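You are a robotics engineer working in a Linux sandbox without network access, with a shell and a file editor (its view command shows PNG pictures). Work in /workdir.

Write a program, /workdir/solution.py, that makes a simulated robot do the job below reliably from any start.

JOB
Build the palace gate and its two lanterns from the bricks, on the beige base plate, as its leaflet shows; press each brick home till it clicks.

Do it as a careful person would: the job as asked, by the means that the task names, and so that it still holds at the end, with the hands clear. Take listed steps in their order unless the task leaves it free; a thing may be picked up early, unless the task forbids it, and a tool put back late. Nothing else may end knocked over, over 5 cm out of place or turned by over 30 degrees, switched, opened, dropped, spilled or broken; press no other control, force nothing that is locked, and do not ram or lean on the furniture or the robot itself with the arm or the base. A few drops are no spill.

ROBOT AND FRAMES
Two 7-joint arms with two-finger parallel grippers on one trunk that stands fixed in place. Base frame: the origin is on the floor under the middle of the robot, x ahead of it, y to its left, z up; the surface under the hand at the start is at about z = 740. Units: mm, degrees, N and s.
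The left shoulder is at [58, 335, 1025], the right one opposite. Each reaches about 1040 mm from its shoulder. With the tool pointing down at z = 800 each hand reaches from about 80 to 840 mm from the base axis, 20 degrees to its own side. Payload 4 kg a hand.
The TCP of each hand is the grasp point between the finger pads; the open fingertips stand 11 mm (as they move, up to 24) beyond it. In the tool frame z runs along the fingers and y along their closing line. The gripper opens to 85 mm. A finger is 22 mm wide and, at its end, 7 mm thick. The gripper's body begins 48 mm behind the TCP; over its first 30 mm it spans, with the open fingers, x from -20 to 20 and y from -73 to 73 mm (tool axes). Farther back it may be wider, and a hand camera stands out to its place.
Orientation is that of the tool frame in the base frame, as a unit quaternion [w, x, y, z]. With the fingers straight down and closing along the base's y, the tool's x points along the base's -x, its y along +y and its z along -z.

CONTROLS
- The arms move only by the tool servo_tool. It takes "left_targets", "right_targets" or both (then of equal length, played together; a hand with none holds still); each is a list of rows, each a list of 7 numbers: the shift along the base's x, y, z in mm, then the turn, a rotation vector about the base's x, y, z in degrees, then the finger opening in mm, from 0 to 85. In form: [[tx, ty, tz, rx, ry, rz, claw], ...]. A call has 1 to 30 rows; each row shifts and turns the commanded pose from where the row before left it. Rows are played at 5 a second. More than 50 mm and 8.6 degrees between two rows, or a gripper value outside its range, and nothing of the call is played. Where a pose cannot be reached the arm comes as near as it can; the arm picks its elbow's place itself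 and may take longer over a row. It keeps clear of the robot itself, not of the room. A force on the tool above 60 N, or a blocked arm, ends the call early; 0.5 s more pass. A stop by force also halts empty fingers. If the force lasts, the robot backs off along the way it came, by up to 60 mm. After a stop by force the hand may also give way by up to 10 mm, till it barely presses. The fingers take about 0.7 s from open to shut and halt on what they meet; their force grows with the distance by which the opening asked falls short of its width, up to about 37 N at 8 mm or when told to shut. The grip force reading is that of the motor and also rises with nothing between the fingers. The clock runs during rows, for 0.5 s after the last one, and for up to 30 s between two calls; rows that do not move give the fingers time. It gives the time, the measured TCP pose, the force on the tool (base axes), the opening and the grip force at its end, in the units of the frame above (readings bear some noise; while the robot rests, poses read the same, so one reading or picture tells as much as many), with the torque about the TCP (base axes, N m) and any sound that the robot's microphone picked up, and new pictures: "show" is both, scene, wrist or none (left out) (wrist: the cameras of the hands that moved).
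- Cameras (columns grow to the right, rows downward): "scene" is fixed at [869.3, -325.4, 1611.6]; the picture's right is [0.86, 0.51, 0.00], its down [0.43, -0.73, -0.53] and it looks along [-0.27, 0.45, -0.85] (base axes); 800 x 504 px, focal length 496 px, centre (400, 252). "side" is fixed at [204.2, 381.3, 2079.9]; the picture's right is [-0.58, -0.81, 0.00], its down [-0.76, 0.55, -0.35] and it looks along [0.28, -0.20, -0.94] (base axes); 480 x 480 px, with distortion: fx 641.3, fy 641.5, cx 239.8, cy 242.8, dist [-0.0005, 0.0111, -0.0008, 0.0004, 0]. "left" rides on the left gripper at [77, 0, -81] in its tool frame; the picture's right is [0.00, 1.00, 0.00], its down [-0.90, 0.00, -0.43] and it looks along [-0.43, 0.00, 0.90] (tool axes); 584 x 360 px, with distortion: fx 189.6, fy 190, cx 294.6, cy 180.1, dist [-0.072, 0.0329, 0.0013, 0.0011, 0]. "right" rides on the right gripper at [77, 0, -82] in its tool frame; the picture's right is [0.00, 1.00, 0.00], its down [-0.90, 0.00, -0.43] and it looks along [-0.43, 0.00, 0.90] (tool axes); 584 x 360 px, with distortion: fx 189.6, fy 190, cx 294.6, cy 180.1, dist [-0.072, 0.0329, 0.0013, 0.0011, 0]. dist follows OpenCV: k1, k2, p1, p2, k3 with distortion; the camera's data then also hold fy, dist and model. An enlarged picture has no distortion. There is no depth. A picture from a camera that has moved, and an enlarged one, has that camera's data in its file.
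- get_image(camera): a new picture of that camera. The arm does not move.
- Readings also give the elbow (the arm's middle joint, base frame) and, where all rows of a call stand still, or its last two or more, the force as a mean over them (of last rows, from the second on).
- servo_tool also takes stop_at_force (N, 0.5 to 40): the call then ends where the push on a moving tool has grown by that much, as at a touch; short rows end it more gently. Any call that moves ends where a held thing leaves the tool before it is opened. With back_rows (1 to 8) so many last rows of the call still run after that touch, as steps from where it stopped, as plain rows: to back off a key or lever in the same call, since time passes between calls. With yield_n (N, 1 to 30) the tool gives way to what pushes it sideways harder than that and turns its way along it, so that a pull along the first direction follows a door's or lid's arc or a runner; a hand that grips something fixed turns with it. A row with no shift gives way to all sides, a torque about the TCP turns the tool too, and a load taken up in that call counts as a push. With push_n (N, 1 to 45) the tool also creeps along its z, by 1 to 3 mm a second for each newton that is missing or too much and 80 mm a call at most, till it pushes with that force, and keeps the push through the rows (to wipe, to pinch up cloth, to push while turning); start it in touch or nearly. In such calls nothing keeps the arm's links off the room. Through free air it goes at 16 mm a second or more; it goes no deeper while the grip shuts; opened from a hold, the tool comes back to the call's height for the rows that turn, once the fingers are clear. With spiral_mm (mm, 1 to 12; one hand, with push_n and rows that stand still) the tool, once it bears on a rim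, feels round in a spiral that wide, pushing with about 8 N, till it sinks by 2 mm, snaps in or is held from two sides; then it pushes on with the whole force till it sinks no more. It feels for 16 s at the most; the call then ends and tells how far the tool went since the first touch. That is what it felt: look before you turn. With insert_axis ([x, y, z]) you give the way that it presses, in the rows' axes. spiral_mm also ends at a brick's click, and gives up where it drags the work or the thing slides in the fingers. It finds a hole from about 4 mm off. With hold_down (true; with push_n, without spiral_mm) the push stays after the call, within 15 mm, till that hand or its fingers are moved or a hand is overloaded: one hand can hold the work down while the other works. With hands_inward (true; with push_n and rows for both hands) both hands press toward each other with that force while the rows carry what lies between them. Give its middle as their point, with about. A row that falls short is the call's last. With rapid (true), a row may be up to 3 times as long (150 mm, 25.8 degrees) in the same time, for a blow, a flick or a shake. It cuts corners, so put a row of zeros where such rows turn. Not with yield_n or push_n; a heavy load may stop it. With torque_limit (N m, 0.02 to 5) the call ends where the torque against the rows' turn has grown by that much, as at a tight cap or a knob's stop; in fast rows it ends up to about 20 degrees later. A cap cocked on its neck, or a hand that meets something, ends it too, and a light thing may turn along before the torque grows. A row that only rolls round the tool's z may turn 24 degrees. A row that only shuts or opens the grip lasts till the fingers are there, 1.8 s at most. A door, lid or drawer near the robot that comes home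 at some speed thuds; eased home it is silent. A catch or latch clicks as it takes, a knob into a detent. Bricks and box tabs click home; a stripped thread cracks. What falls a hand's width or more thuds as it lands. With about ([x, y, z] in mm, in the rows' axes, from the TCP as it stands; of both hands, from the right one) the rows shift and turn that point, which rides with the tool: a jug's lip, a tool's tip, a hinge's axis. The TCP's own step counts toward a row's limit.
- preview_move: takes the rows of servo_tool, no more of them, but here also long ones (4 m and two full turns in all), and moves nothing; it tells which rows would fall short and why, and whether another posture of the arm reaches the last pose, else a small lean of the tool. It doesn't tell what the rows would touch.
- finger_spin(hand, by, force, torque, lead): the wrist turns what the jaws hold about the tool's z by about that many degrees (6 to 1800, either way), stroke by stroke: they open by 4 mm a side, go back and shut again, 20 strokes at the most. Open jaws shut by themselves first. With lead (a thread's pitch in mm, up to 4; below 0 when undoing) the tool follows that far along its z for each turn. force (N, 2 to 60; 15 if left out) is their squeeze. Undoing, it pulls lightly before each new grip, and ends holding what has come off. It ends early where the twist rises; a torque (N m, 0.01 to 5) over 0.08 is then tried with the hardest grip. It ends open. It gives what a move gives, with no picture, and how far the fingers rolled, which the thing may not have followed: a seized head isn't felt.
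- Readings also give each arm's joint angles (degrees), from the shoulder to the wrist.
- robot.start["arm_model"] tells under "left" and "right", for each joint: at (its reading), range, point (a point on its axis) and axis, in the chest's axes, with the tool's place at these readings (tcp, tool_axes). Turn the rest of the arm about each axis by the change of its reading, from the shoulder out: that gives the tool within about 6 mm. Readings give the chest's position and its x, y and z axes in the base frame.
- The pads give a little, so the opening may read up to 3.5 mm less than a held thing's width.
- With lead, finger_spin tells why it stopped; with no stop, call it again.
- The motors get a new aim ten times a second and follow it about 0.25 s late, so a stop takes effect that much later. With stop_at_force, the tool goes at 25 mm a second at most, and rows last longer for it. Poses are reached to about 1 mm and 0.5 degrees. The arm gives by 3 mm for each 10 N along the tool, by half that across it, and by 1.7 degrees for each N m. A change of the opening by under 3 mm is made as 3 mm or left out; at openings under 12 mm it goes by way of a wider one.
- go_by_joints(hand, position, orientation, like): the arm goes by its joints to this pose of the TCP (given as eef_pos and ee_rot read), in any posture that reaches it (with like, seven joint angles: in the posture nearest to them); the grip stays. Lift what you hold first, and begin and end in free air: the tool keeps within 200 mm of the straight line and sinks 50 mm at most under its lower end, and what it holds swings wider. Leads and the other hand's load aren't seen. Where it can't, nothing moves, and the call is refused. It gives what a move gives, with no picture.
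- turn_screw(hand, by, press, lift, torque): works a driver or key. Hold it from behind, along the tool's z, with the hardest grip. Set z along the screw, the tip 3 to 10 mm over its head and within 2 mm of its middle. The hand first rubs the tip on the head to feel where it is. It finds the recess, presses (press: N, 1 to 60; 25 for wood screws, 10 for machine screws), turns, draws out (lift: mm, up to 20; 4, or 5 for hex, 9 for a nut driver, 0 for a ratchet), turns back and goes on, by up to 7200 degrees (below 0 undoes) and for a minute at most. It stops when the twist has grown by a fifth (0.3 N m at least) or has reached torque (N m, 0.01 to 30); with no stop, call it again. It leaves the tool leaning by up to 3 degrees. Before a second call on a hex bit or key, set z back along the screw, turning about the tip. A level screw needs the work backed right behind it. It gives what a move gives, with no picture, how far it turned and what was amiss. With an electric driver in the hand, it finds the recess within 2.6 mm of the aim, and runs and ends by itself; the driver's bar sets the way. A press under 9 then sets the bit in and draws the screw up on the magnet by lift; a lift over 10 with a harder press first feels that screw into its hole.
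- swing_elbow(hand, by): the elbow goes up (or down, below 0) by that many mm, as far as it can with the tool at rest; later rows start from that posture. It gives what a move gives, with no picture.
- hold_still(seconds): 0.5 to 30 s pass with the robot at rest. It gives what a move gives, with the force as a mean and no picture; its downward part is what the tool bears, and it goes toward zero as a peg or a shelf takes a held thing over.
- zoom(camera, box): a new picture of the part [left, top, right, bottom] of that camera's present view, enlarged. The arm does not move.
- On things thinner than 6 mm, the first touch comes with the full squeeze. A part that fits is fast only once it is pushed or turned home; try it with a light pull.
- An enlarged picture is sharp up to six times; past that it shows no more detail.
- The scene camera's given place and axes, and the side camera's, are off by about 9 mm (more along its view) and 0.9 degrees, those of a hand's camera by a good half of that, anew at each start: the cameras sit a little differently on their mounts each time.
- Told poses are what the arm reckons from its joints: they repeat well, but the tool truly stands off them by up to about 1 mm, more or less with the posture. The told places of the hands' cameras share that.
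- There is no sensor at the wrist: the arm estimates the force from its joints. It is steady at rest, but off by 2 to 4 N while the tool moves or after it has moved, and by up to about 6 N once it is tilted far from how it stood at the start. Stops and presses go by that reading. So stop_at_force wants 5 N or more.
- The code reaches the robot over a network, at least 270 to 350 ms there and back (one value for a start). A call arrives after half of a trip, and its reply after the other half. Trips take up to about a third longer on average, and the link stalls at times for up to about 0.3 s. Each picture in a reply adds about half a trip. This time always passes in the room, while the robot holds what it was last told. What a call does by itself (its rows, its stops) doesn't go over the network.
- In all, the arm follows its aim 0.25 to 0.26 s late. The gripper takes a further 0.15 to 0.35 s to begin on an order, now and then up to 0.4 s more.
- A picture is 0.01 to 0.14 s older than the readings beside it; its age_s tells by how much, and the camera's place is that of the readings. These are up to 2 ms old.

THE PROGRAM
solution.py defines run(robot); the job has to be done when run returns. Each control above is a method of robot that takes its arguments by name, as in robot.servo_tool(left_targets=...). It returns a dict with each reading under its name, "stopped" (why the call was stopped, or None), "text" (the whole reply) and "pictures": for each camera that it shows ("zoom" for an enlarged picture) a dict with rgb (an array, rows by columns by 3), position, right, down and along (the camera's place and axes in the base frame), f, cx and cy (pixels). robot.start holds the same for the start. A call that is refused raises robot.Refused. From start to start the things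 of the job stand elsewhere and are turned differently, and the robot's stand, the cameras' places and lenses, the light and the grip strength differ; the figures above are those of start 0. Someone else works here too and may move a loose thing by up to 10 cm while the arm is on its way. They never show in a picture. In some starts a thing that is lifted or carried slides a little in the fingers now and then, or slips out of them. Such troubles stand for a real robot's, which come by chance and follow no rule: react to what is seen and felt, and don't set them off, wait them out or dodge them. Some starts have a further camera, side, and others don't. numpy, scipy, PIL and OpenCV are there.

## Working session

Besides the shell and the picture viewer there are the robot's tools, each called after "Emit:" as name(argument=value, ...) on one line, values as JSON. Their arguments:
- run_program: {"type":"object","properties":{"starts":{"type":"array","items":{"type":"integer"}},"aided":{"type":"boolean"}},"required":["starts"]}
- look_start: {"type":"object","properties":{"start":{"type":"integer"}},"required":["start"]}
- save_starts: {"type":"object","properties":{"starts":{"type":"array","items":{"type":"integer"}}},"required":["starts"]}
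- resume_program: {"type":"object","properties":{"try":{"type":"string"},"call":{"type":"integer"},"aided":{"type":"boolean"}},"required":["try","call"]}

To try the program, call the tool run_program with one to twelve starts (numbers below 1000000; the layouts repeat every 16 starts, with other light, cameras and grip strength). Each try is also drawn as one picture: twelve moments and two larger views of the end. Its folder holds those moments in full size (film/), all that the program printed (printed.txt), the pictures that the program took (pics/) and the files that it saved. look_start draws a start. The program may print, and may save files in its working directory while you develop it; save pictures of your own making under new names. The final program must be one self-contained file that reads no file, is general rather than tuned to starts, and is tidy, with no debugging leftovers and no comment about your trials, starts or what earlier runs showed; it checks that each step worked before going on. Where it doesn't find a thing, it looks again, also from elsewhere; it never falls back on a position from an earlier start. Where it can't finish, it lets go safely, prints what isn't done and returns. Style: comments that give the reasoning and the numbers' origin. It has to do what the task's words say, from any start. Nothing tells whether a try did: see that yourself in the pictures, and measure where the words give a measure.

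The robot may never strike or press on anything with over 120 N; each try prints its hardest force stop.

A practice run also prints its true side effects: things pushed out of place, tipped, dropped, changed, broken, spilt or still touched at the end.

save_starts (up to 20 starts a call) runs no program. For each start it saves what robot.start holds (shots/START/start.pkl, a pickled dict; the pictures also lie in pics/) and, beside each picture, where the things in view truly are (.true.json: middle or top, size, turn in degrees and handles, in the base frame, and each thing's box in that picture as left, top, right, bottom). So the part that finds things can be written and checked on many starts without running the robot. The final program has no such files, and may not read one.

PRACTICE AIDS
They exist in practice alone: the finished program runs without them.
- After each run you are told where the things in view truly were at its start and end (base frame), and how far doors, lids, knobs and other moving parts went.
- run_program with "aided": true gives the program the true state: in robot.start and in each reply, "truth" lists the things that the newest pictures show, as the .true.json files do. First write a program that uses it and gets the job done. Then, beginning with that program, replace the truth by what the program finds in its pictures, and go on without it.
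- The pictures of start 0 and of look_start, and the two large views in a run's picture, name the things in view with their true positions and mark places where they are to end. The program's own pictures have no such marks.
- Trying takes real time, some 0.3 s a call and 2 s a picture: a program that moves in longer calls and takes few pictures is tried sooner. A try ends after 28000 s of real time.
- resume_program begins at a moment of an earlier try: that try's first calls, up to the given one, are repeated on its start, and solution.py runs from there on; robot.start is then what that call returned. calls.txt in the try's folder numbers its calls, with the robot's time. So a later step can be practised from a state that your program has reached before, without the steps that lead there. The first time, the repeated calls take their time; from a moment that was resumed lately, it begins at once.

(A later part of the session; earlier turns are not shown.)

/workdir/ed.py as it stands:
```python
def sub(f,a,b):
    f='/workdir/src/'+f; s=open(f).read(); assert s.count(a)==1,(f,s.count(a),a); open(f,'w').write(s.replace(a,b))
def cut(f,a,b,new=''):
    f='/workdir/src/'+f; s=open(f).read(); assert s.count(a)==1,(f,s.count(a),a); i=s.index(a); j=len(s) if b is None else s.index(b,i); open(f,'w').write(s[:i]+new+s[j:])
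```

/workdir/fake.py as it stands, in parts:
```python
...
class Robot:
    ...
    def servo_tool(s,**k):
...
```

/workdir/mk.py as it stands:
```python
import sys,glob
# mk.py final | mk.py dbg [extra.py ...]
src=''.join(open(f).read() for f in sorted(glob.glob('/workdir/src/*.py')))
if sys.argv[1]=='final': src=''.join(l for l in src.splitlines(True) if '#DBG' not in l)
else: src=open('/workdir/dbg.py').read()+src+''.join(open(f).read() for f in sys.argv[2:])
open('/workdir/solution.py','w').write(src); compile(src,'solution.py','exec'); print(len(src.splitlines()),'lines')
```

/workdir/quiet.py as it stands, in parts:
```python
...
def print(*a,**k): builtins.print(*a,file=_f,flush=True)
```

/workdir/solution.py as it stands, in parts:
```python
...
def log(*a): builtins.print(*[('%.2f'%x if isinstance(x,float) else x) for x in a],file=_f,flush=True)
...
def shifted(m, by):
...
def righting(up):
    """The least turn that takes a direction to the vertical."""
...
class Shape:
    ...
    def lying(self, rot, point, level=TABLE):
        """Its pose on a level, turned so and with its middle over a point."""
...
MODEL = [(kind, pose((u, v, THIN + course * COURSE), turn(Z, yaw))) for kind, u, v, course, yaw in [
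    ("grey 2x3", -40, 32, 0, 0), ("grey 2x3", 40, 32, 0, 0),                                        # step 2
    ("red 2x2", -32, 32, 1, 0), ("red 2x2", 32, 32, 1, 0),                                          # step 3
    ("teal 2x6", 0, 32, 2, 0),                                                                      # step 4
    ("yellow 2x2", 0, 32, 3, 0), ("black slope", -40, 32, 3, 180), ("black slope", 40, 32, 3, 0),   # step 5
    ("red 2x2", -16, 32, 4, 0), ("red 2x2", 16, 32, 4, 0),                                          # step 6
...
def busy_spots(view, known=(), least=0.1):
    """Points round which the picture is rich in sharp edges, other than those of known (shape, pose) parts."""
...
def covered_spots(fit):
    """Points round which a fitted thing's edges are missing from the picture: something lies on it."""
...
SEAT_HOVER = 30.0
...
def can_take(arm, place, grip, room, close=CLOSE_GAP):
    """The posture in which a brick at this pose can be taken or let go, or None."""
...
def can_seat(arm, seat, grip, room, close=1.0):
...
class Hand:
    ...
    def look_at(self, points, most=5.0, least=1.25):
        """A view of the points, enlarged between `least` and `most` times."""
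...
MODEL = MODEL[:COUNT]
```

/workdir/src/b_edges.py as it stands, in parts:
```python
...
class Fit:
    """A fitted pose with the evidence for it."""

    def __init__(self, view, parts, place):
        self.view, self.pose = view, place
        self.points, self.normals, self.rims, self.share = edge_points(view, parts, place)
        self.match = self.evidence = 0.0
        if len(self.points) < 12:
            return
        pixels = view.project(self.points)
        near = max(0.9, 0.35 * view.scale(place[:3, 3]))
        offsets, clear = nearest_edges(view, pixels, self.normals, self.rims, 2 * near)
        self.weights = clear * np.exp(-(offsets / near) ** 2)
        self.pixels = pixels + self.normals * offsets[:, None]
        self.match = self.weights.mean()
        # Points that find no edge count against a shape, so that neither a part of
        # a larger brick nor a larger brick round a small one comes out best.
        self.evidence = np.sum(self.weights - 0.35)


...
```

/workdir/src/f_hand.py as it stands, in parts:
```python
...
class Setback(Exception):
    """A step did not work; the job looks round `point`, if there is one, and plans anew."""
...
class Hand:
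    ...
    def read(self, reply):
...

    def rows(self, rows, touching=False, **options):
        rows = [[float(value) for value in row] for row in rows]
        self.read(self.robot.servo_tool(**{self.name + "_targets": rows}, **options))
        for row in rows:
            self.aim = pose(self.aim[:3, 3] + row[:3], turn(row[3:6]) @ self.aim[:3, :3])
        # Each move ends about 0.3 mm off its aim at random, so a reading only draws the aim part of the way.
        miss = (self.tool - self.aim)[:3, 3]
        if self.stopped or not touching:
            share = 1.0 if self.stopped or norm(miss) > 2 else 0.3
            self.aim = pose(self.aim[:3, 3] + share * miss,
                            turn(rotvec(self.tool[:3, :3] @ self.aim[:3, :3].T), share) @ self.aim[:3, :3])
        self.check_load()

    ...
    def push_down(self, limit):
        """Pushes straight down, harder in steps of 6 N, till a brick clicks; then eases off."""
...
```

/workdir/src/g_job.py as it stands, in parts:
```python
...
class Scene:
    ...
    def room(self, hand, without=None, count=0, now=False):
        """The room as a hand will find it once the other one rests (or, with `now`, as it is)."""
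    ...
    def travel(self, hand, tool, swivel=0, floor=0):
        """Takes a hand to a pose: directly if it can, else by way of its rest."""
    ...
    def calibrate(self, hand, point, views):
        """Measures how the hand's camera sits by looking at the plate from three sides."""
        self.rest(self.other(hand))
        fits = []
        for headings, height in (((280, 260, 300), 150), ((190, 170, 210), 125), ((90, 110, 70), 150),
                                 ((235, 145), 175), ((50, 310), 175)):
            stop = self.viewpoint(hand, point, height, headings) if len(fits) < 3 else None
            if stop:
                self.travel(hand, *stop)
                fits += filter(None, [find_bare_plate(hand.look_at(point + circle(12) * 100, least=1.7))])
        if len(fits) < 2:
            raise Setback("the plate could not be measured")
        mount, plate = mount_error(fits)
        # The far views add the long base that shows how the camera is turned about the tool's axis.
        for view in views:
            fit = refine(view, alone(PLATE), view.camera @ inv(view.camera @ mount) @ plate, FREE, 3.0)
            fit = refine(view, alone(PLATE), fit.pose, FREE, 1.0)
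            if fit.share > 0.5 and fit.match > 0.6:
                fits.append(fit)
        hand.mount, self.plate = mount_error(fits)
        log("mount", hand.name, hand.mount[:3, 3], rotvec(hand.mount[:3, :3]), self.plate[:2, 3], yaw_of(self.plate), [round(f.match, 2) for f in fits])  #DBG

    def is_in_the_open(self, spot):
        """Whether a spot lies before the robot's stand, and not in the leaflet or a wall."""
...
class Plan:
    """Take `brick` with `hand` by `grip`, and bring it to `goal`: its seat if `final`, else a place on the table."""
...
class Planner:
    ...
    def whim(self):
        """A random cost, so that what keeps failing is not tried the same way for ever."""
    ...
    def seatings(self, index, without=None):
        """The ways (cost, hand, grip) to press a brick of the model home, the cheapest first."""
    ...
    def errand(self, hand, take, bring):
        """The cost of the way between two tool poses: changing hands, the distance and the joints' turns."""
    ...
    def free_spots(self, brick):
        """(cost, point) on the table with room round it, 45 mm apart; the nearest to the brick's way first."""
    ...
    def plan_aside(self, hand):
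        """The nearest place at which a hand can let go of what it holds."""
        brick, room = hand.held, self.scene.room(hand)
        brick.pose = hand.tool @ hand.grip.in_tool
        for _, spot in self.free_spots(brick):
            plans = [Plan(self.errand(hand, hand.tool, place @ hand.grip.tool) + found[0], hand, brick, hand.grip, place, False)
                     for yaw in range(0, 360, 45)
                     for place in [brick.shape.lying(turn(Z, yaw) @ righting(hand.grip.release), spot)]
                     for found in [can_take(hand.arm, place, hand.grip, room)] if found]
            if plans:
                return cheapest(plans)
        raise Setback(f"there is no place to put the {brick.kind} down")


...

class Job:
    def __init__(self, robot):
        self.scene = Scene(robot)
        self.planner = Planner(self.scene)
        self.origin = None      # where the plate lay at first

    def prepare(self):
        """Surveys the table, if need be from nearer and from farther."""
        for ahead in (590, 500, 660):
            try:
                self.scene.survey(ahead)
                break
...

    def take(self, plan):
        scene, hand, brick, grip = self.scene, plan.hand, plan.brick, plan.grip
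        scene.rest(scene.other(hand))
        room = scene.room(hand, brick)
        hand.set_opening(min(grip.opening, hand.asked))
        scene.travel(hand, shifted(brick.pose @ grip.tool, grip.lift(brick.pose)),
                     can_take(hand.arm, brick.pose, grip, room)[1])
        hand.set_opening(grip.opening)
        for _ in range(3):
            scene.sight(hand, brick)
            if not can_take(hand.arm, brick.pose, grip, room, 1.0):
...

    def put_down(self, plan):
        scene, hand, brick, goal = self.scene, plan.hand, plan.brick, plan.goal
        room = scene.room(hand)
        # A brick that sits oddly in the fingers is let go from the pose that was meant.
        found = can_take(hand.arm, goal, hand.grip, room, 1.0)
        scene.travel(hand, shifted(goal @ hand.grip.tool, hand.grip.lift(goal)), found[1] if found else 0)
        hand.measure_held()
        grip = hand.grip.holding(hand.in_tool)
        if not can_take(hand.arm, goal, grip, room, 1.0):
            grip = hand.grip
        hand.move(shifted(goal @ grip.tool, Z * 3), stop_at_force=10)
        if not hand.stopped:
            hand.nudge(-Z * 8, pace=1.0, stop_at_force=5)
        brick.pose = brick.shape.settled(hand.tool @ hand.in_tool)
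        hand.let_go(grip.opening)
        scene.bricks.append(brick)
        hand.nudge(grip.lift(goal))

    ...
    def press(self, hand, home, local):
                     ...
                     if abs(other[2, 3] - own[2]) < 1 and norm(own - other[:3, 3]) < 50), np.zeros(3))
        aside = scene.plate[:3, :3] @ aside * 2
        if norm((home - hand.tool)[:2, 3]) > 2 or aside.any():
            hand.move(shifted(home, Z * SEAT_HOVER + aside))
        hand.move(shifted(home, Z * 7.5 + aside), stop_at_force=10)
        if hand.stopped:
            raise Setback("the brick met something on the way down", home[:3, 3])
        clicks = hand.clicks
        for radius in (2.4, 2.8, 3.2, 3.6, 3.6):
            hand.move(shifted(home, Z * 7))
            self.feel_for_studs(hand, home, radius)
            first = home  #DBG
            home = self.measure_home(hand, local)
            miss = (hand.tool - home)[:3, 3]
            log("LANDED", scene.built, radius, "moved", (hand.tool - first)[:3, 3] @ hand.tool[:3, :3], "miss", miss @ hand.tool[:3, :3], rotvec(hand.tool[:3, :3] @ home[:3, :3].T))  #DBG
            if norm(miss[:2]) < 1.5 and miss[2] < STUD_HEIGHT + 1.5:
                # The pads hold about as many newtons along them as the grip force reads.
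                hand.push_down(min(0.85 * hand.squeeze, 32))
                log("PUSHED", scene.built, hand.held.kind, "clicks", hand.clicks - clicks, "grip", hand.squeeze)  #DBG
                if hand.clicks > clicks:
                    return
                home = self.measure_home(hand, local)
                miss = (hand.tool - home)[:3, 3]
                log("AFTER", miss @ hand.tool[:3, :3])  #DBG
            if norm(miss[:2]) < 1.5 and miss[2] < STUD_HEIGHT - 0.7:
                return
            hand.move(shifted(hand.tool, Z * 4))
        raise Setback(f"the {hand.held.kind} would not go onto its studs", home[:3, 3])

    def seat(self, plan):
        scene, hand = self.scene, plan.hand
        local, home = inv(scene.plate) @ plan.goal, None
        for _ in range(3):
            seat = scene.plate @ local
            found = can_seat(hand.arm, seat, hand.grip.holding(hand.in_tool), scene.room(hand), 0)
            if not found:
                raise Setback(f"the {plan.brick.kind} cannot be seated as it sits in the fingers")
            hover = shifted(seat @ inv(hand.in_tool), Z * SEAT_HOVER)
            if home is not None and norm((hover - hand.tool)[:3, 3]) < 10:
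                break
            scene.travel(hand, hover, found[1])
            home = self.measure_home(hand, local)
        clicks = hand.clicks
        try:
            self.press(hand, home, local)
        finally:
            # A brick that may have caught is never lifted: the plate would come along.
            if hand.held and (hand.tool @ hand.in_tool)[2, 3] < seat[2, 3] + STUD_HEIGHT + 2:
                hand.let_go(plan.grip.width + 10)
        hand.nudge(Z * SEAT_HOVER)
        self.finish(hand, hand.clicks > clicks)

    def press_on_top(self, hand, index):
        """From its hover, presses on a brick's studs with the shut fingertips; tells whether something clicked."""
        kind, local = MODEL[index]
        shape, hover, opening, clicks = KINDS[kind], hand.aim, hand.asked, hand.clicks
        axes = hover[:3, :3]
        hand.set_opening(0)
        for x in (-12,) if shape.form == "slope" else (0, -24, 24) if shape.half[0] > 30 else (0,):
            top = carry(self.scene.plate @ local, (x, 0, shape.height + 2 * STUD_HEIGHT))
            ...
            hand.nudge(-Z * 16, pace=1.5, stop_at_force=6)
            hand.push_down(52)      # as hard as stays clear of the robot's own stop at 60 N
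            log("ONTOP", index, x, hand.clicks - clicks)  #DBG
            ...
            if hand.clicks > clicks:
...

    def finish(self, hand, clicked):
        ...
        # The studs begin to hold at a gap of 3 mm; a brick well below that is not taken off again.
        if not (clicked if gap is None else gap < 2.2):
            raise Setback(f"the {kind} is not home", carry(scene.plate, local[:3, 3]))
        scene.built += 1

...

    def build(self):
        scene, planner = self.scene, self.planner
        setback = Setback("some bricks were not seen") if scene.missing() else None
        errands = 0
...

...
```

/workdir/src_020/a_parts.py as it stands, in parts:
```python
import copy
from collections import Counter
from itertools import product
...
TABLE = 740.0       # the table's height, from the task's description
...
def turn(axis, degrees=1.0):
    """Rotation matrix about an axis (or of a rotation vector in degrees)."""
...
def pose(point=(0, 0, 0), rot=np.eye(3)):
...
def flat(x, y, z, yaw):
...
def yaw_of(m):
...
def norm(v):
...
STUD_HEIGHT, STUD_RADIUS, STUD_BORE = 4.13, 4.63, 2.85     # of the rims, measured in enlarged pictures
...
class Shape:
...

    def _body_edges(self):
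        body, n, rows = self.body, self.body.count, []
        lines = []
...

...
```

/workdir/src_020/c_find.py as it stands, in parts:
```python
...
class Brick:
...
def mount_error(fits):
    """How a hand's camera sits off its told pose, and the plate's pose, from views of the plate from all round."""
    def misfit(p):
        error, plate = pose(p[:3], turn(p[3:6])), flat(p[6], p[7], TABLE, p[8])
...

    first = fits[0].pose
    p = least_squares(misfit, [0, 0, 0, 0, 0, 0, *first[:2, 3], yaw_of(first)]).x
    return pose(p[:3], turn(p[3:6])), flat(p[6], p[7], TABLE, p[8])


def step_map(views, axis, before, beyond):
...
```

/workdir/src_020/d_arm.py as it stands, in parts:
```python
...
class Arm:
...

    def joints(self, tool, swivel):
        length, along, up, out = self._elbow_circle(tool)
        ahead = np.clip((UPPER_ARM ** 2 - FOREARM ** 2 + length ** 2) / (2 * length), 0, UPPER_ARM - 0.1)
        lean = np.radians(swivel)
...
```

```bash
cd /workdir; cat > /tmp/e.py <<'E'
from ed import *
sub('g_job.py','hand.push_down(52)      # as hard as stays clear of the robot\'s own stop at 60 N','hand.push_down(46)      # the arm pushes no harder than this before it counts as blocked')
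sub('g_job.py','''        if not (clicked if gap is None else gap < 2.2):
''','''        if not clicked and (gap is None or gap > 2.2):
''')
sub('c_find.py','''    """How a hand's camera sits off its told pose, and the plate's pose, from views of the plate from all round."""
''','''    """How a hand's camera sits off its told pose, the plate's pose and the most (mm) by which a view disagrees.

    A wrong mount shifts the plate differently in views from different sides; the right one makes them agree.
    """
''')
sub('c_find.py','''    p = least_squares(misfit, [0, 0, 0, 0, 0, 0, *first[:2, 3], yaw_of(first)]).x
    return pose(p[:3], turn(p[3:6])), flat(p[6], p[7], TABLE, p[8])
''','''    p = least_squares(misfit, [0, 0, 0, 0, 0, 0, *first[:2, 3], yaw_of(first)]).x
    worst = 0.4 * norm(misfit(p)[6:].reshape(-1, 6)[:, :3]).max()
    return pose(p[:3], turn(p[3:6])), flat(p[6], p[7], TABLE, p[8]), worst
''')
sub('g_job.py','''        mount, plate = mount_error(fits)
''','''        mount, plate, worst = mount_error(fits)
        log("worst", worst, len(fits))  #DBG
        if worst > 3:
            raise Setback("the views of the plate do not agree")
''')
sub('g_job.py','hand.mount, self.plate = mount_error(fits)','hand.mount, self.plate, _ = mount_error(fits)')
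sub('f_hand.py','''        self.read(self.robot.servo_tool(**{self.name + "_targets": rows}, **options))
''','''        try:
            self.read(self.robot.servo_tool(**{self.name + "_targets": rows}, **options))
        except self.robot.Refused as refusal:
            raise Setback(f"the {self.name} arm refused a move ({refusal})") from None
''')
sub('a_parts.py','import copy\n','''"""Builds the palace gate and its two lanterns on the beige base plate.

The hands' cameras survey the table and measure their own mounts on the plate. Then, in
the leaflet's order, each brick is

  1. measured from close above and taken (by way of a free spot on the table if it has
     fallen over, or lies where no grip could also press it home),
  2. measured in the fingers, from the same place as its seat, so that the camera's errors cancel,
  3. felt onto the studs with a light, circling touch and pushed down till it clicks,
  4. let go, looked at, and pressed again with the fingertips if it has not clicked or stands high.

All measuring is done by fitting the edges of the parts' known shapes to enlarged pictures.
A step that fails raises a Setback; the job then looks how things lie and plans anew.
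"""
import copy
''')
sub('b_edges.py','''    """A fitted pose with the evidence for it."""
''','''    """A fitted pose with the evidence for it.

    `share` is the part of its edges that the picture could show, and `match` the part of those that
    it does show. Clutter alone gives a match of up to about 0.35; a true fit has 0.5 (black) to 0.9.
    """
''')
E
./py /tmp/e.py; python3 mk.py final; awk 'length>120{print FILENAME":"FNR": "length": "$0}' solution.py; ./py -m pyflakes solution.py 2>&1 | head; grep -n -i -E "trial|start [0-9]|runs?/|earlier|debug" solution.py
```

```text
2201 lines
solution.py:1696: 123:             spots = [spot for spot in [*busy_spots(view, known, 0.07), *covered_spots(plate)] if self.is_in_the_open(spot)]
solution.py:1736: 121:         view = hand.look_at(points, least=1.8 if self.built else 1.25)     # on the bare plate only its ends tell the row
solution.py:1784: 122:             efforts.append(sum(min([way[0] for way in self.seatings(index)], default=300) for index in range(len(MODEL))))
solution.py:1853: 121:                     total = cost + found[0] + self.errand(hand, brick.pose @ turned.tool, seat @ grip.tool) + self.whim()
solution.py:1865: 122:         cost = 0.012 * (norm(points - brick.middle) + norm(points - scene.plate[:3, 3])) + 0.25 * np.maximum(35 - room, 0)
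solution.py:1908: 128:             plans = [Plan(self.errand(hand, hand.tool, place @ hand.grip.tool) + found[0], hand, brick, hand.grip, place, False)
solution.py:2116: 125:         scene.travel(hand, shifted(seat @ grip.tool, Z * SEAT_HOVER), can_seat(hand.arm, seat, grip, scene.room(hand), 0)[1])
python3.13: No module named pyflakes
```

```bash
cd /workdir; cat > /tmp/e.py <<'E'
from ed import *
sub('g_job.py','''            spots = [spot for spot in [*busy_spots(view, known, 0.07), *covered_spots(plate)] if self.is_in_the_open(spot)]
''','''            spots = filter(self.is_in_the_open, [*busy_spots(view, known, 0.07), *covered_spots(plate)])
''')
sub('g_job.py','''        view = hand.look_at(points, least=1.8 if self.built else 1.25)     # on the bare plate only its ends tell the row
''','''        # On the bare plate only its ends tell one row of studs from the next, so that view is wider.
        view = hand.look_at(points, least=1.8 if self.built else 1.25)
''')
sub('g_job.py','''            efforts.append(sum(min([way[0] for way in self.seatings(index)], default=300) for index in range(len(MODEL))))
''','''            efforts.append(sum(ways[0][0] if ways else 300 for ways in map(self.seatings, range(len(MODEL)))))
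''')
sub('g_job.py','''                    total = cost + found[0] + self.errand(hand, brick.pose @ turned.tool, seat @ grip.tool) + self.whim()
''','''                    errand = self.errand(hand, brick.pose @ turned.tool, seat @ grip.tool)
                    total = cost + found[0] + errand + self.whim()
''')
sub('g_job.py','''        cost = 0.012 * (norm(points - brick.middle) + norm(points - scene.plate[:3, 3])) + 0.25 * np.maximum(35 - room, 0)
''','''        way = norm(points - brick.middle) + norm(points - scene.plate[:3, 3])
        cost = 0.012 * way + 0.25 * np.maximum(35 - room, 0)
''')
cut('g_job.py','        brick, room = hand.held, self.scene.room(hand)\n        brick.pose','            if plans:','''        brick, grip, room = hand.held, hand.grip, self.scene.room(hand)
        brick.pose = hand.tool @ grip.in_tool
        for _, spot in self.free_spots(brick):
            places = [brick.shape.lying(turn(Z, yaw) @ righting(grip.release), spot) for yaw in range(0, 360, 45)]
            plans = [Plan(self.errand(hand, hand.tool, place @ grip.tool) + found[0], hand, brick, grip, place, False)
                     for place in places for found in [can_take(hand.arm, place, grip, room)] if found]
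''')
sub('g_job.py','''        scene.travel(hand, shifted(seat @ grip.tool, Z * SEAT_HOVER), can_seat(hand.arm, seat, grip, scene.room(hand), 0)[1])
''','''        swivel = can_seat(hand.arm, seat, grip, scene.room(hand), 0)[1]
        scene.travel(hand, shifted(seat @ grip.tool, Z * SEAT_HOVER), swivel)
''')
E
./py /tmp/e.py; python3 mk.py final; awk 'length>120{print FILENAME":"FNR": "length}' solution.py; cat > unused.py <<'E'
import ast,re,collections
s=open('/workdir/solution.py').read(); t=ast.parse(s)
loads=collections.Counter(n.id for n in ast.walk(t) if isinstance(n,ast.Name) and isinstance(n.ctx,ast.Load))
attrs=collections.Counter(n.attr for n in ast.walk(t) if isinstance(n,ast.Attribute) and isinstance(n.ctx,ast.Load))
for n in ast.walk(t):
    if isinstance(n,(ast.FunctionDef,ast.ClassDef)) and not loads[n.name] and not attrs[n.name] and not n.name.startswith('__'): print('def',n.name)
    if isinstance(n,ast.Attribute) and isinstance(n.ctx,ast.Store) and not attrs[n.attr]: print('attr',n.attr)
    if isinstance(n,ast.FunctionDef):
        L={m.id for m in ast.walk(n) if isinstance(m,ast.Name) and isinstance(m.ctx,ast.Load)}
        for m in ast.walk(n):
            if isinstance(m,ast.Name) and isinstance(m.ctx,ast.Store) and m.id not in L and m.id!='_': print('local',n.name,m.id)
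        for a in n.args.args:
            if a.arg not in L and a.arg!='self': print('arg',n.name,a.arg)
for n in t.body:
    if isinstance(n,ast.Assign):
        for m in ast.walk(n):
            if isinstance(m,ast.Name) and isinstance(m.ctx,ast.Store) and not loads[m.id]: print('const',m.id)
import builtins
defined={n.id for n in ast.walk(t) if isinstance(n,ast.Name) and isinstance(n.ctx,ast.Store)}|{n.name for n in ast.walk(t) if isinstance(n,(ast.FunctionDef,ast.ClassDef,ast.ExceptHandler))}|{a.arg for a in ast.walk(t) if isinstance(a,ast.arg)}|{(a.asname or a.name) for a in ast.walk(t) if isinstance(a,ast.alias)}|set(dir(builtins))
print('undefined',set(loads)-defined)
print('no docstring:',[n.name for n in ast.walk(t) if isinstance(n,(ast.FunctionDef,ast.ClassDef)) and not ast.get_docstring(n) and n.end_lineno-n.lineno>9 and n.name!='__init__'])
E
python3 unused.py; grep -n "except Setback as setback:" -A2 solution.py
```

```text
2204 lines
attr pixels
undefined set()
no docstring: ['Job', '_body_edges', '_underside_edges', 'joints', 'rows', 'take', 'put_down', 'seat', 'build']
1933:            except Setback as setback:
1934-                failure = setback
1935-        else:
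--
2189:            except Setback as setback:
2190-                print(f"While clearing the hands: {setback}.")
2191-                if hand.held:
--
2200:    except Setback as setback:
2201-        left = ", ".join(kind for kind, _ in MODEL[job.scene.built:]) or "the last press on the tops"
2202-        print(f"Not finished: {setback}. Still to do: {left}.")
```

```bash
cd /workdir; cat > /tmp/e.py <<'E'
from ed import *
sub('b_edges.py','        self.pixels = pixels + self.normals * offsets[:, None]\n','        self.pixels = pixels + self.normals * offsets[:, None]  #DBG\n')
sub('a_parts.py','    def _body_edges(self):\n','    # Each of these gives rows of (point, tangent, the normals of the two faces that meet there, role).\n\n    def _body_edges(self):\n')
sub('d_arm.py','    def joints(self, tool, swivel):\n','    def joints(self, tool, swivel):\n        """The seven joint angles for a tool pose: each link is a roll and a bend from the one before."""\n')
sub('f_hand.py','    def rows(self, rows, touching=False, **options):\n','    def rows(self, rows, touching=False, **options):\n        """Plays rows and keeps track of the commanded pose, from which the next rows will count."""\n')
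sub('g_job.py','class Job:\n','class Job:\n    """Carries out the plans, checks each step and gets over setbacks."""\n\n')
sub('g_job.py','    def take(self, plan):\n','    def take(self, plan):\n        """Measures the brick from its hover, since it may have been moved, then grasps and lifts it."""\n')
sub('g_job.py','    def put_down(self, plan):\n','    def put_down(self, plan):\n        """Lowers the held brick onto the table till it touches, and lets go."""\n')
sub('g_job.py','    def seat(self, plan):\n','    def seat(self, plan):\n        """Brings the held brick over its seat, presses it home, lets go and checks it."""\n')
sub('g_job.py','    def build(self):\n','    def build(self):\n        """Runs errands till the model stands, or till many in a row have brought no brick home."""\n')
sub('g_job.py','''        for radius in (2.4, 2.8, 3.2, 3.6, 3.6):
''','''        for radius in (2.4, 2.8, 3.2, 3.6, 3.6):    # the arm's slack takes up the first millimetre
''')
sub('g_job.py','''            if norm(miss[:2]) < 1.5 and miss[2] < STUD_HEIGHT - 0.7:
                return
''','''            if norm(miss[:2]) < 1.5 and miss[2] < STUD_HEIGHT - 0.7:
                return      # it has caught; the fingertips will do the rest
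''')
E
./py /tmp/e.py; python3 mk.py final; python3 unused.py | head -3; timeout 200 ./py fake.py 0.1 4; python3 mk.py dbg; rm -rf src_021; cp -r src src_021
```

```text
2213 lines
undefined set()
no docstring: ['_body_edges', '_underside_edges']
4 cpu 29/6 sim 546 L5 R L <red2x2 [1.0, 0.0, 0.0] [552.0, -82.0]> [lz] [l32] L L5 L L5 L L R5 L L5 L R10 L R L L L10 R
2263 lines
```

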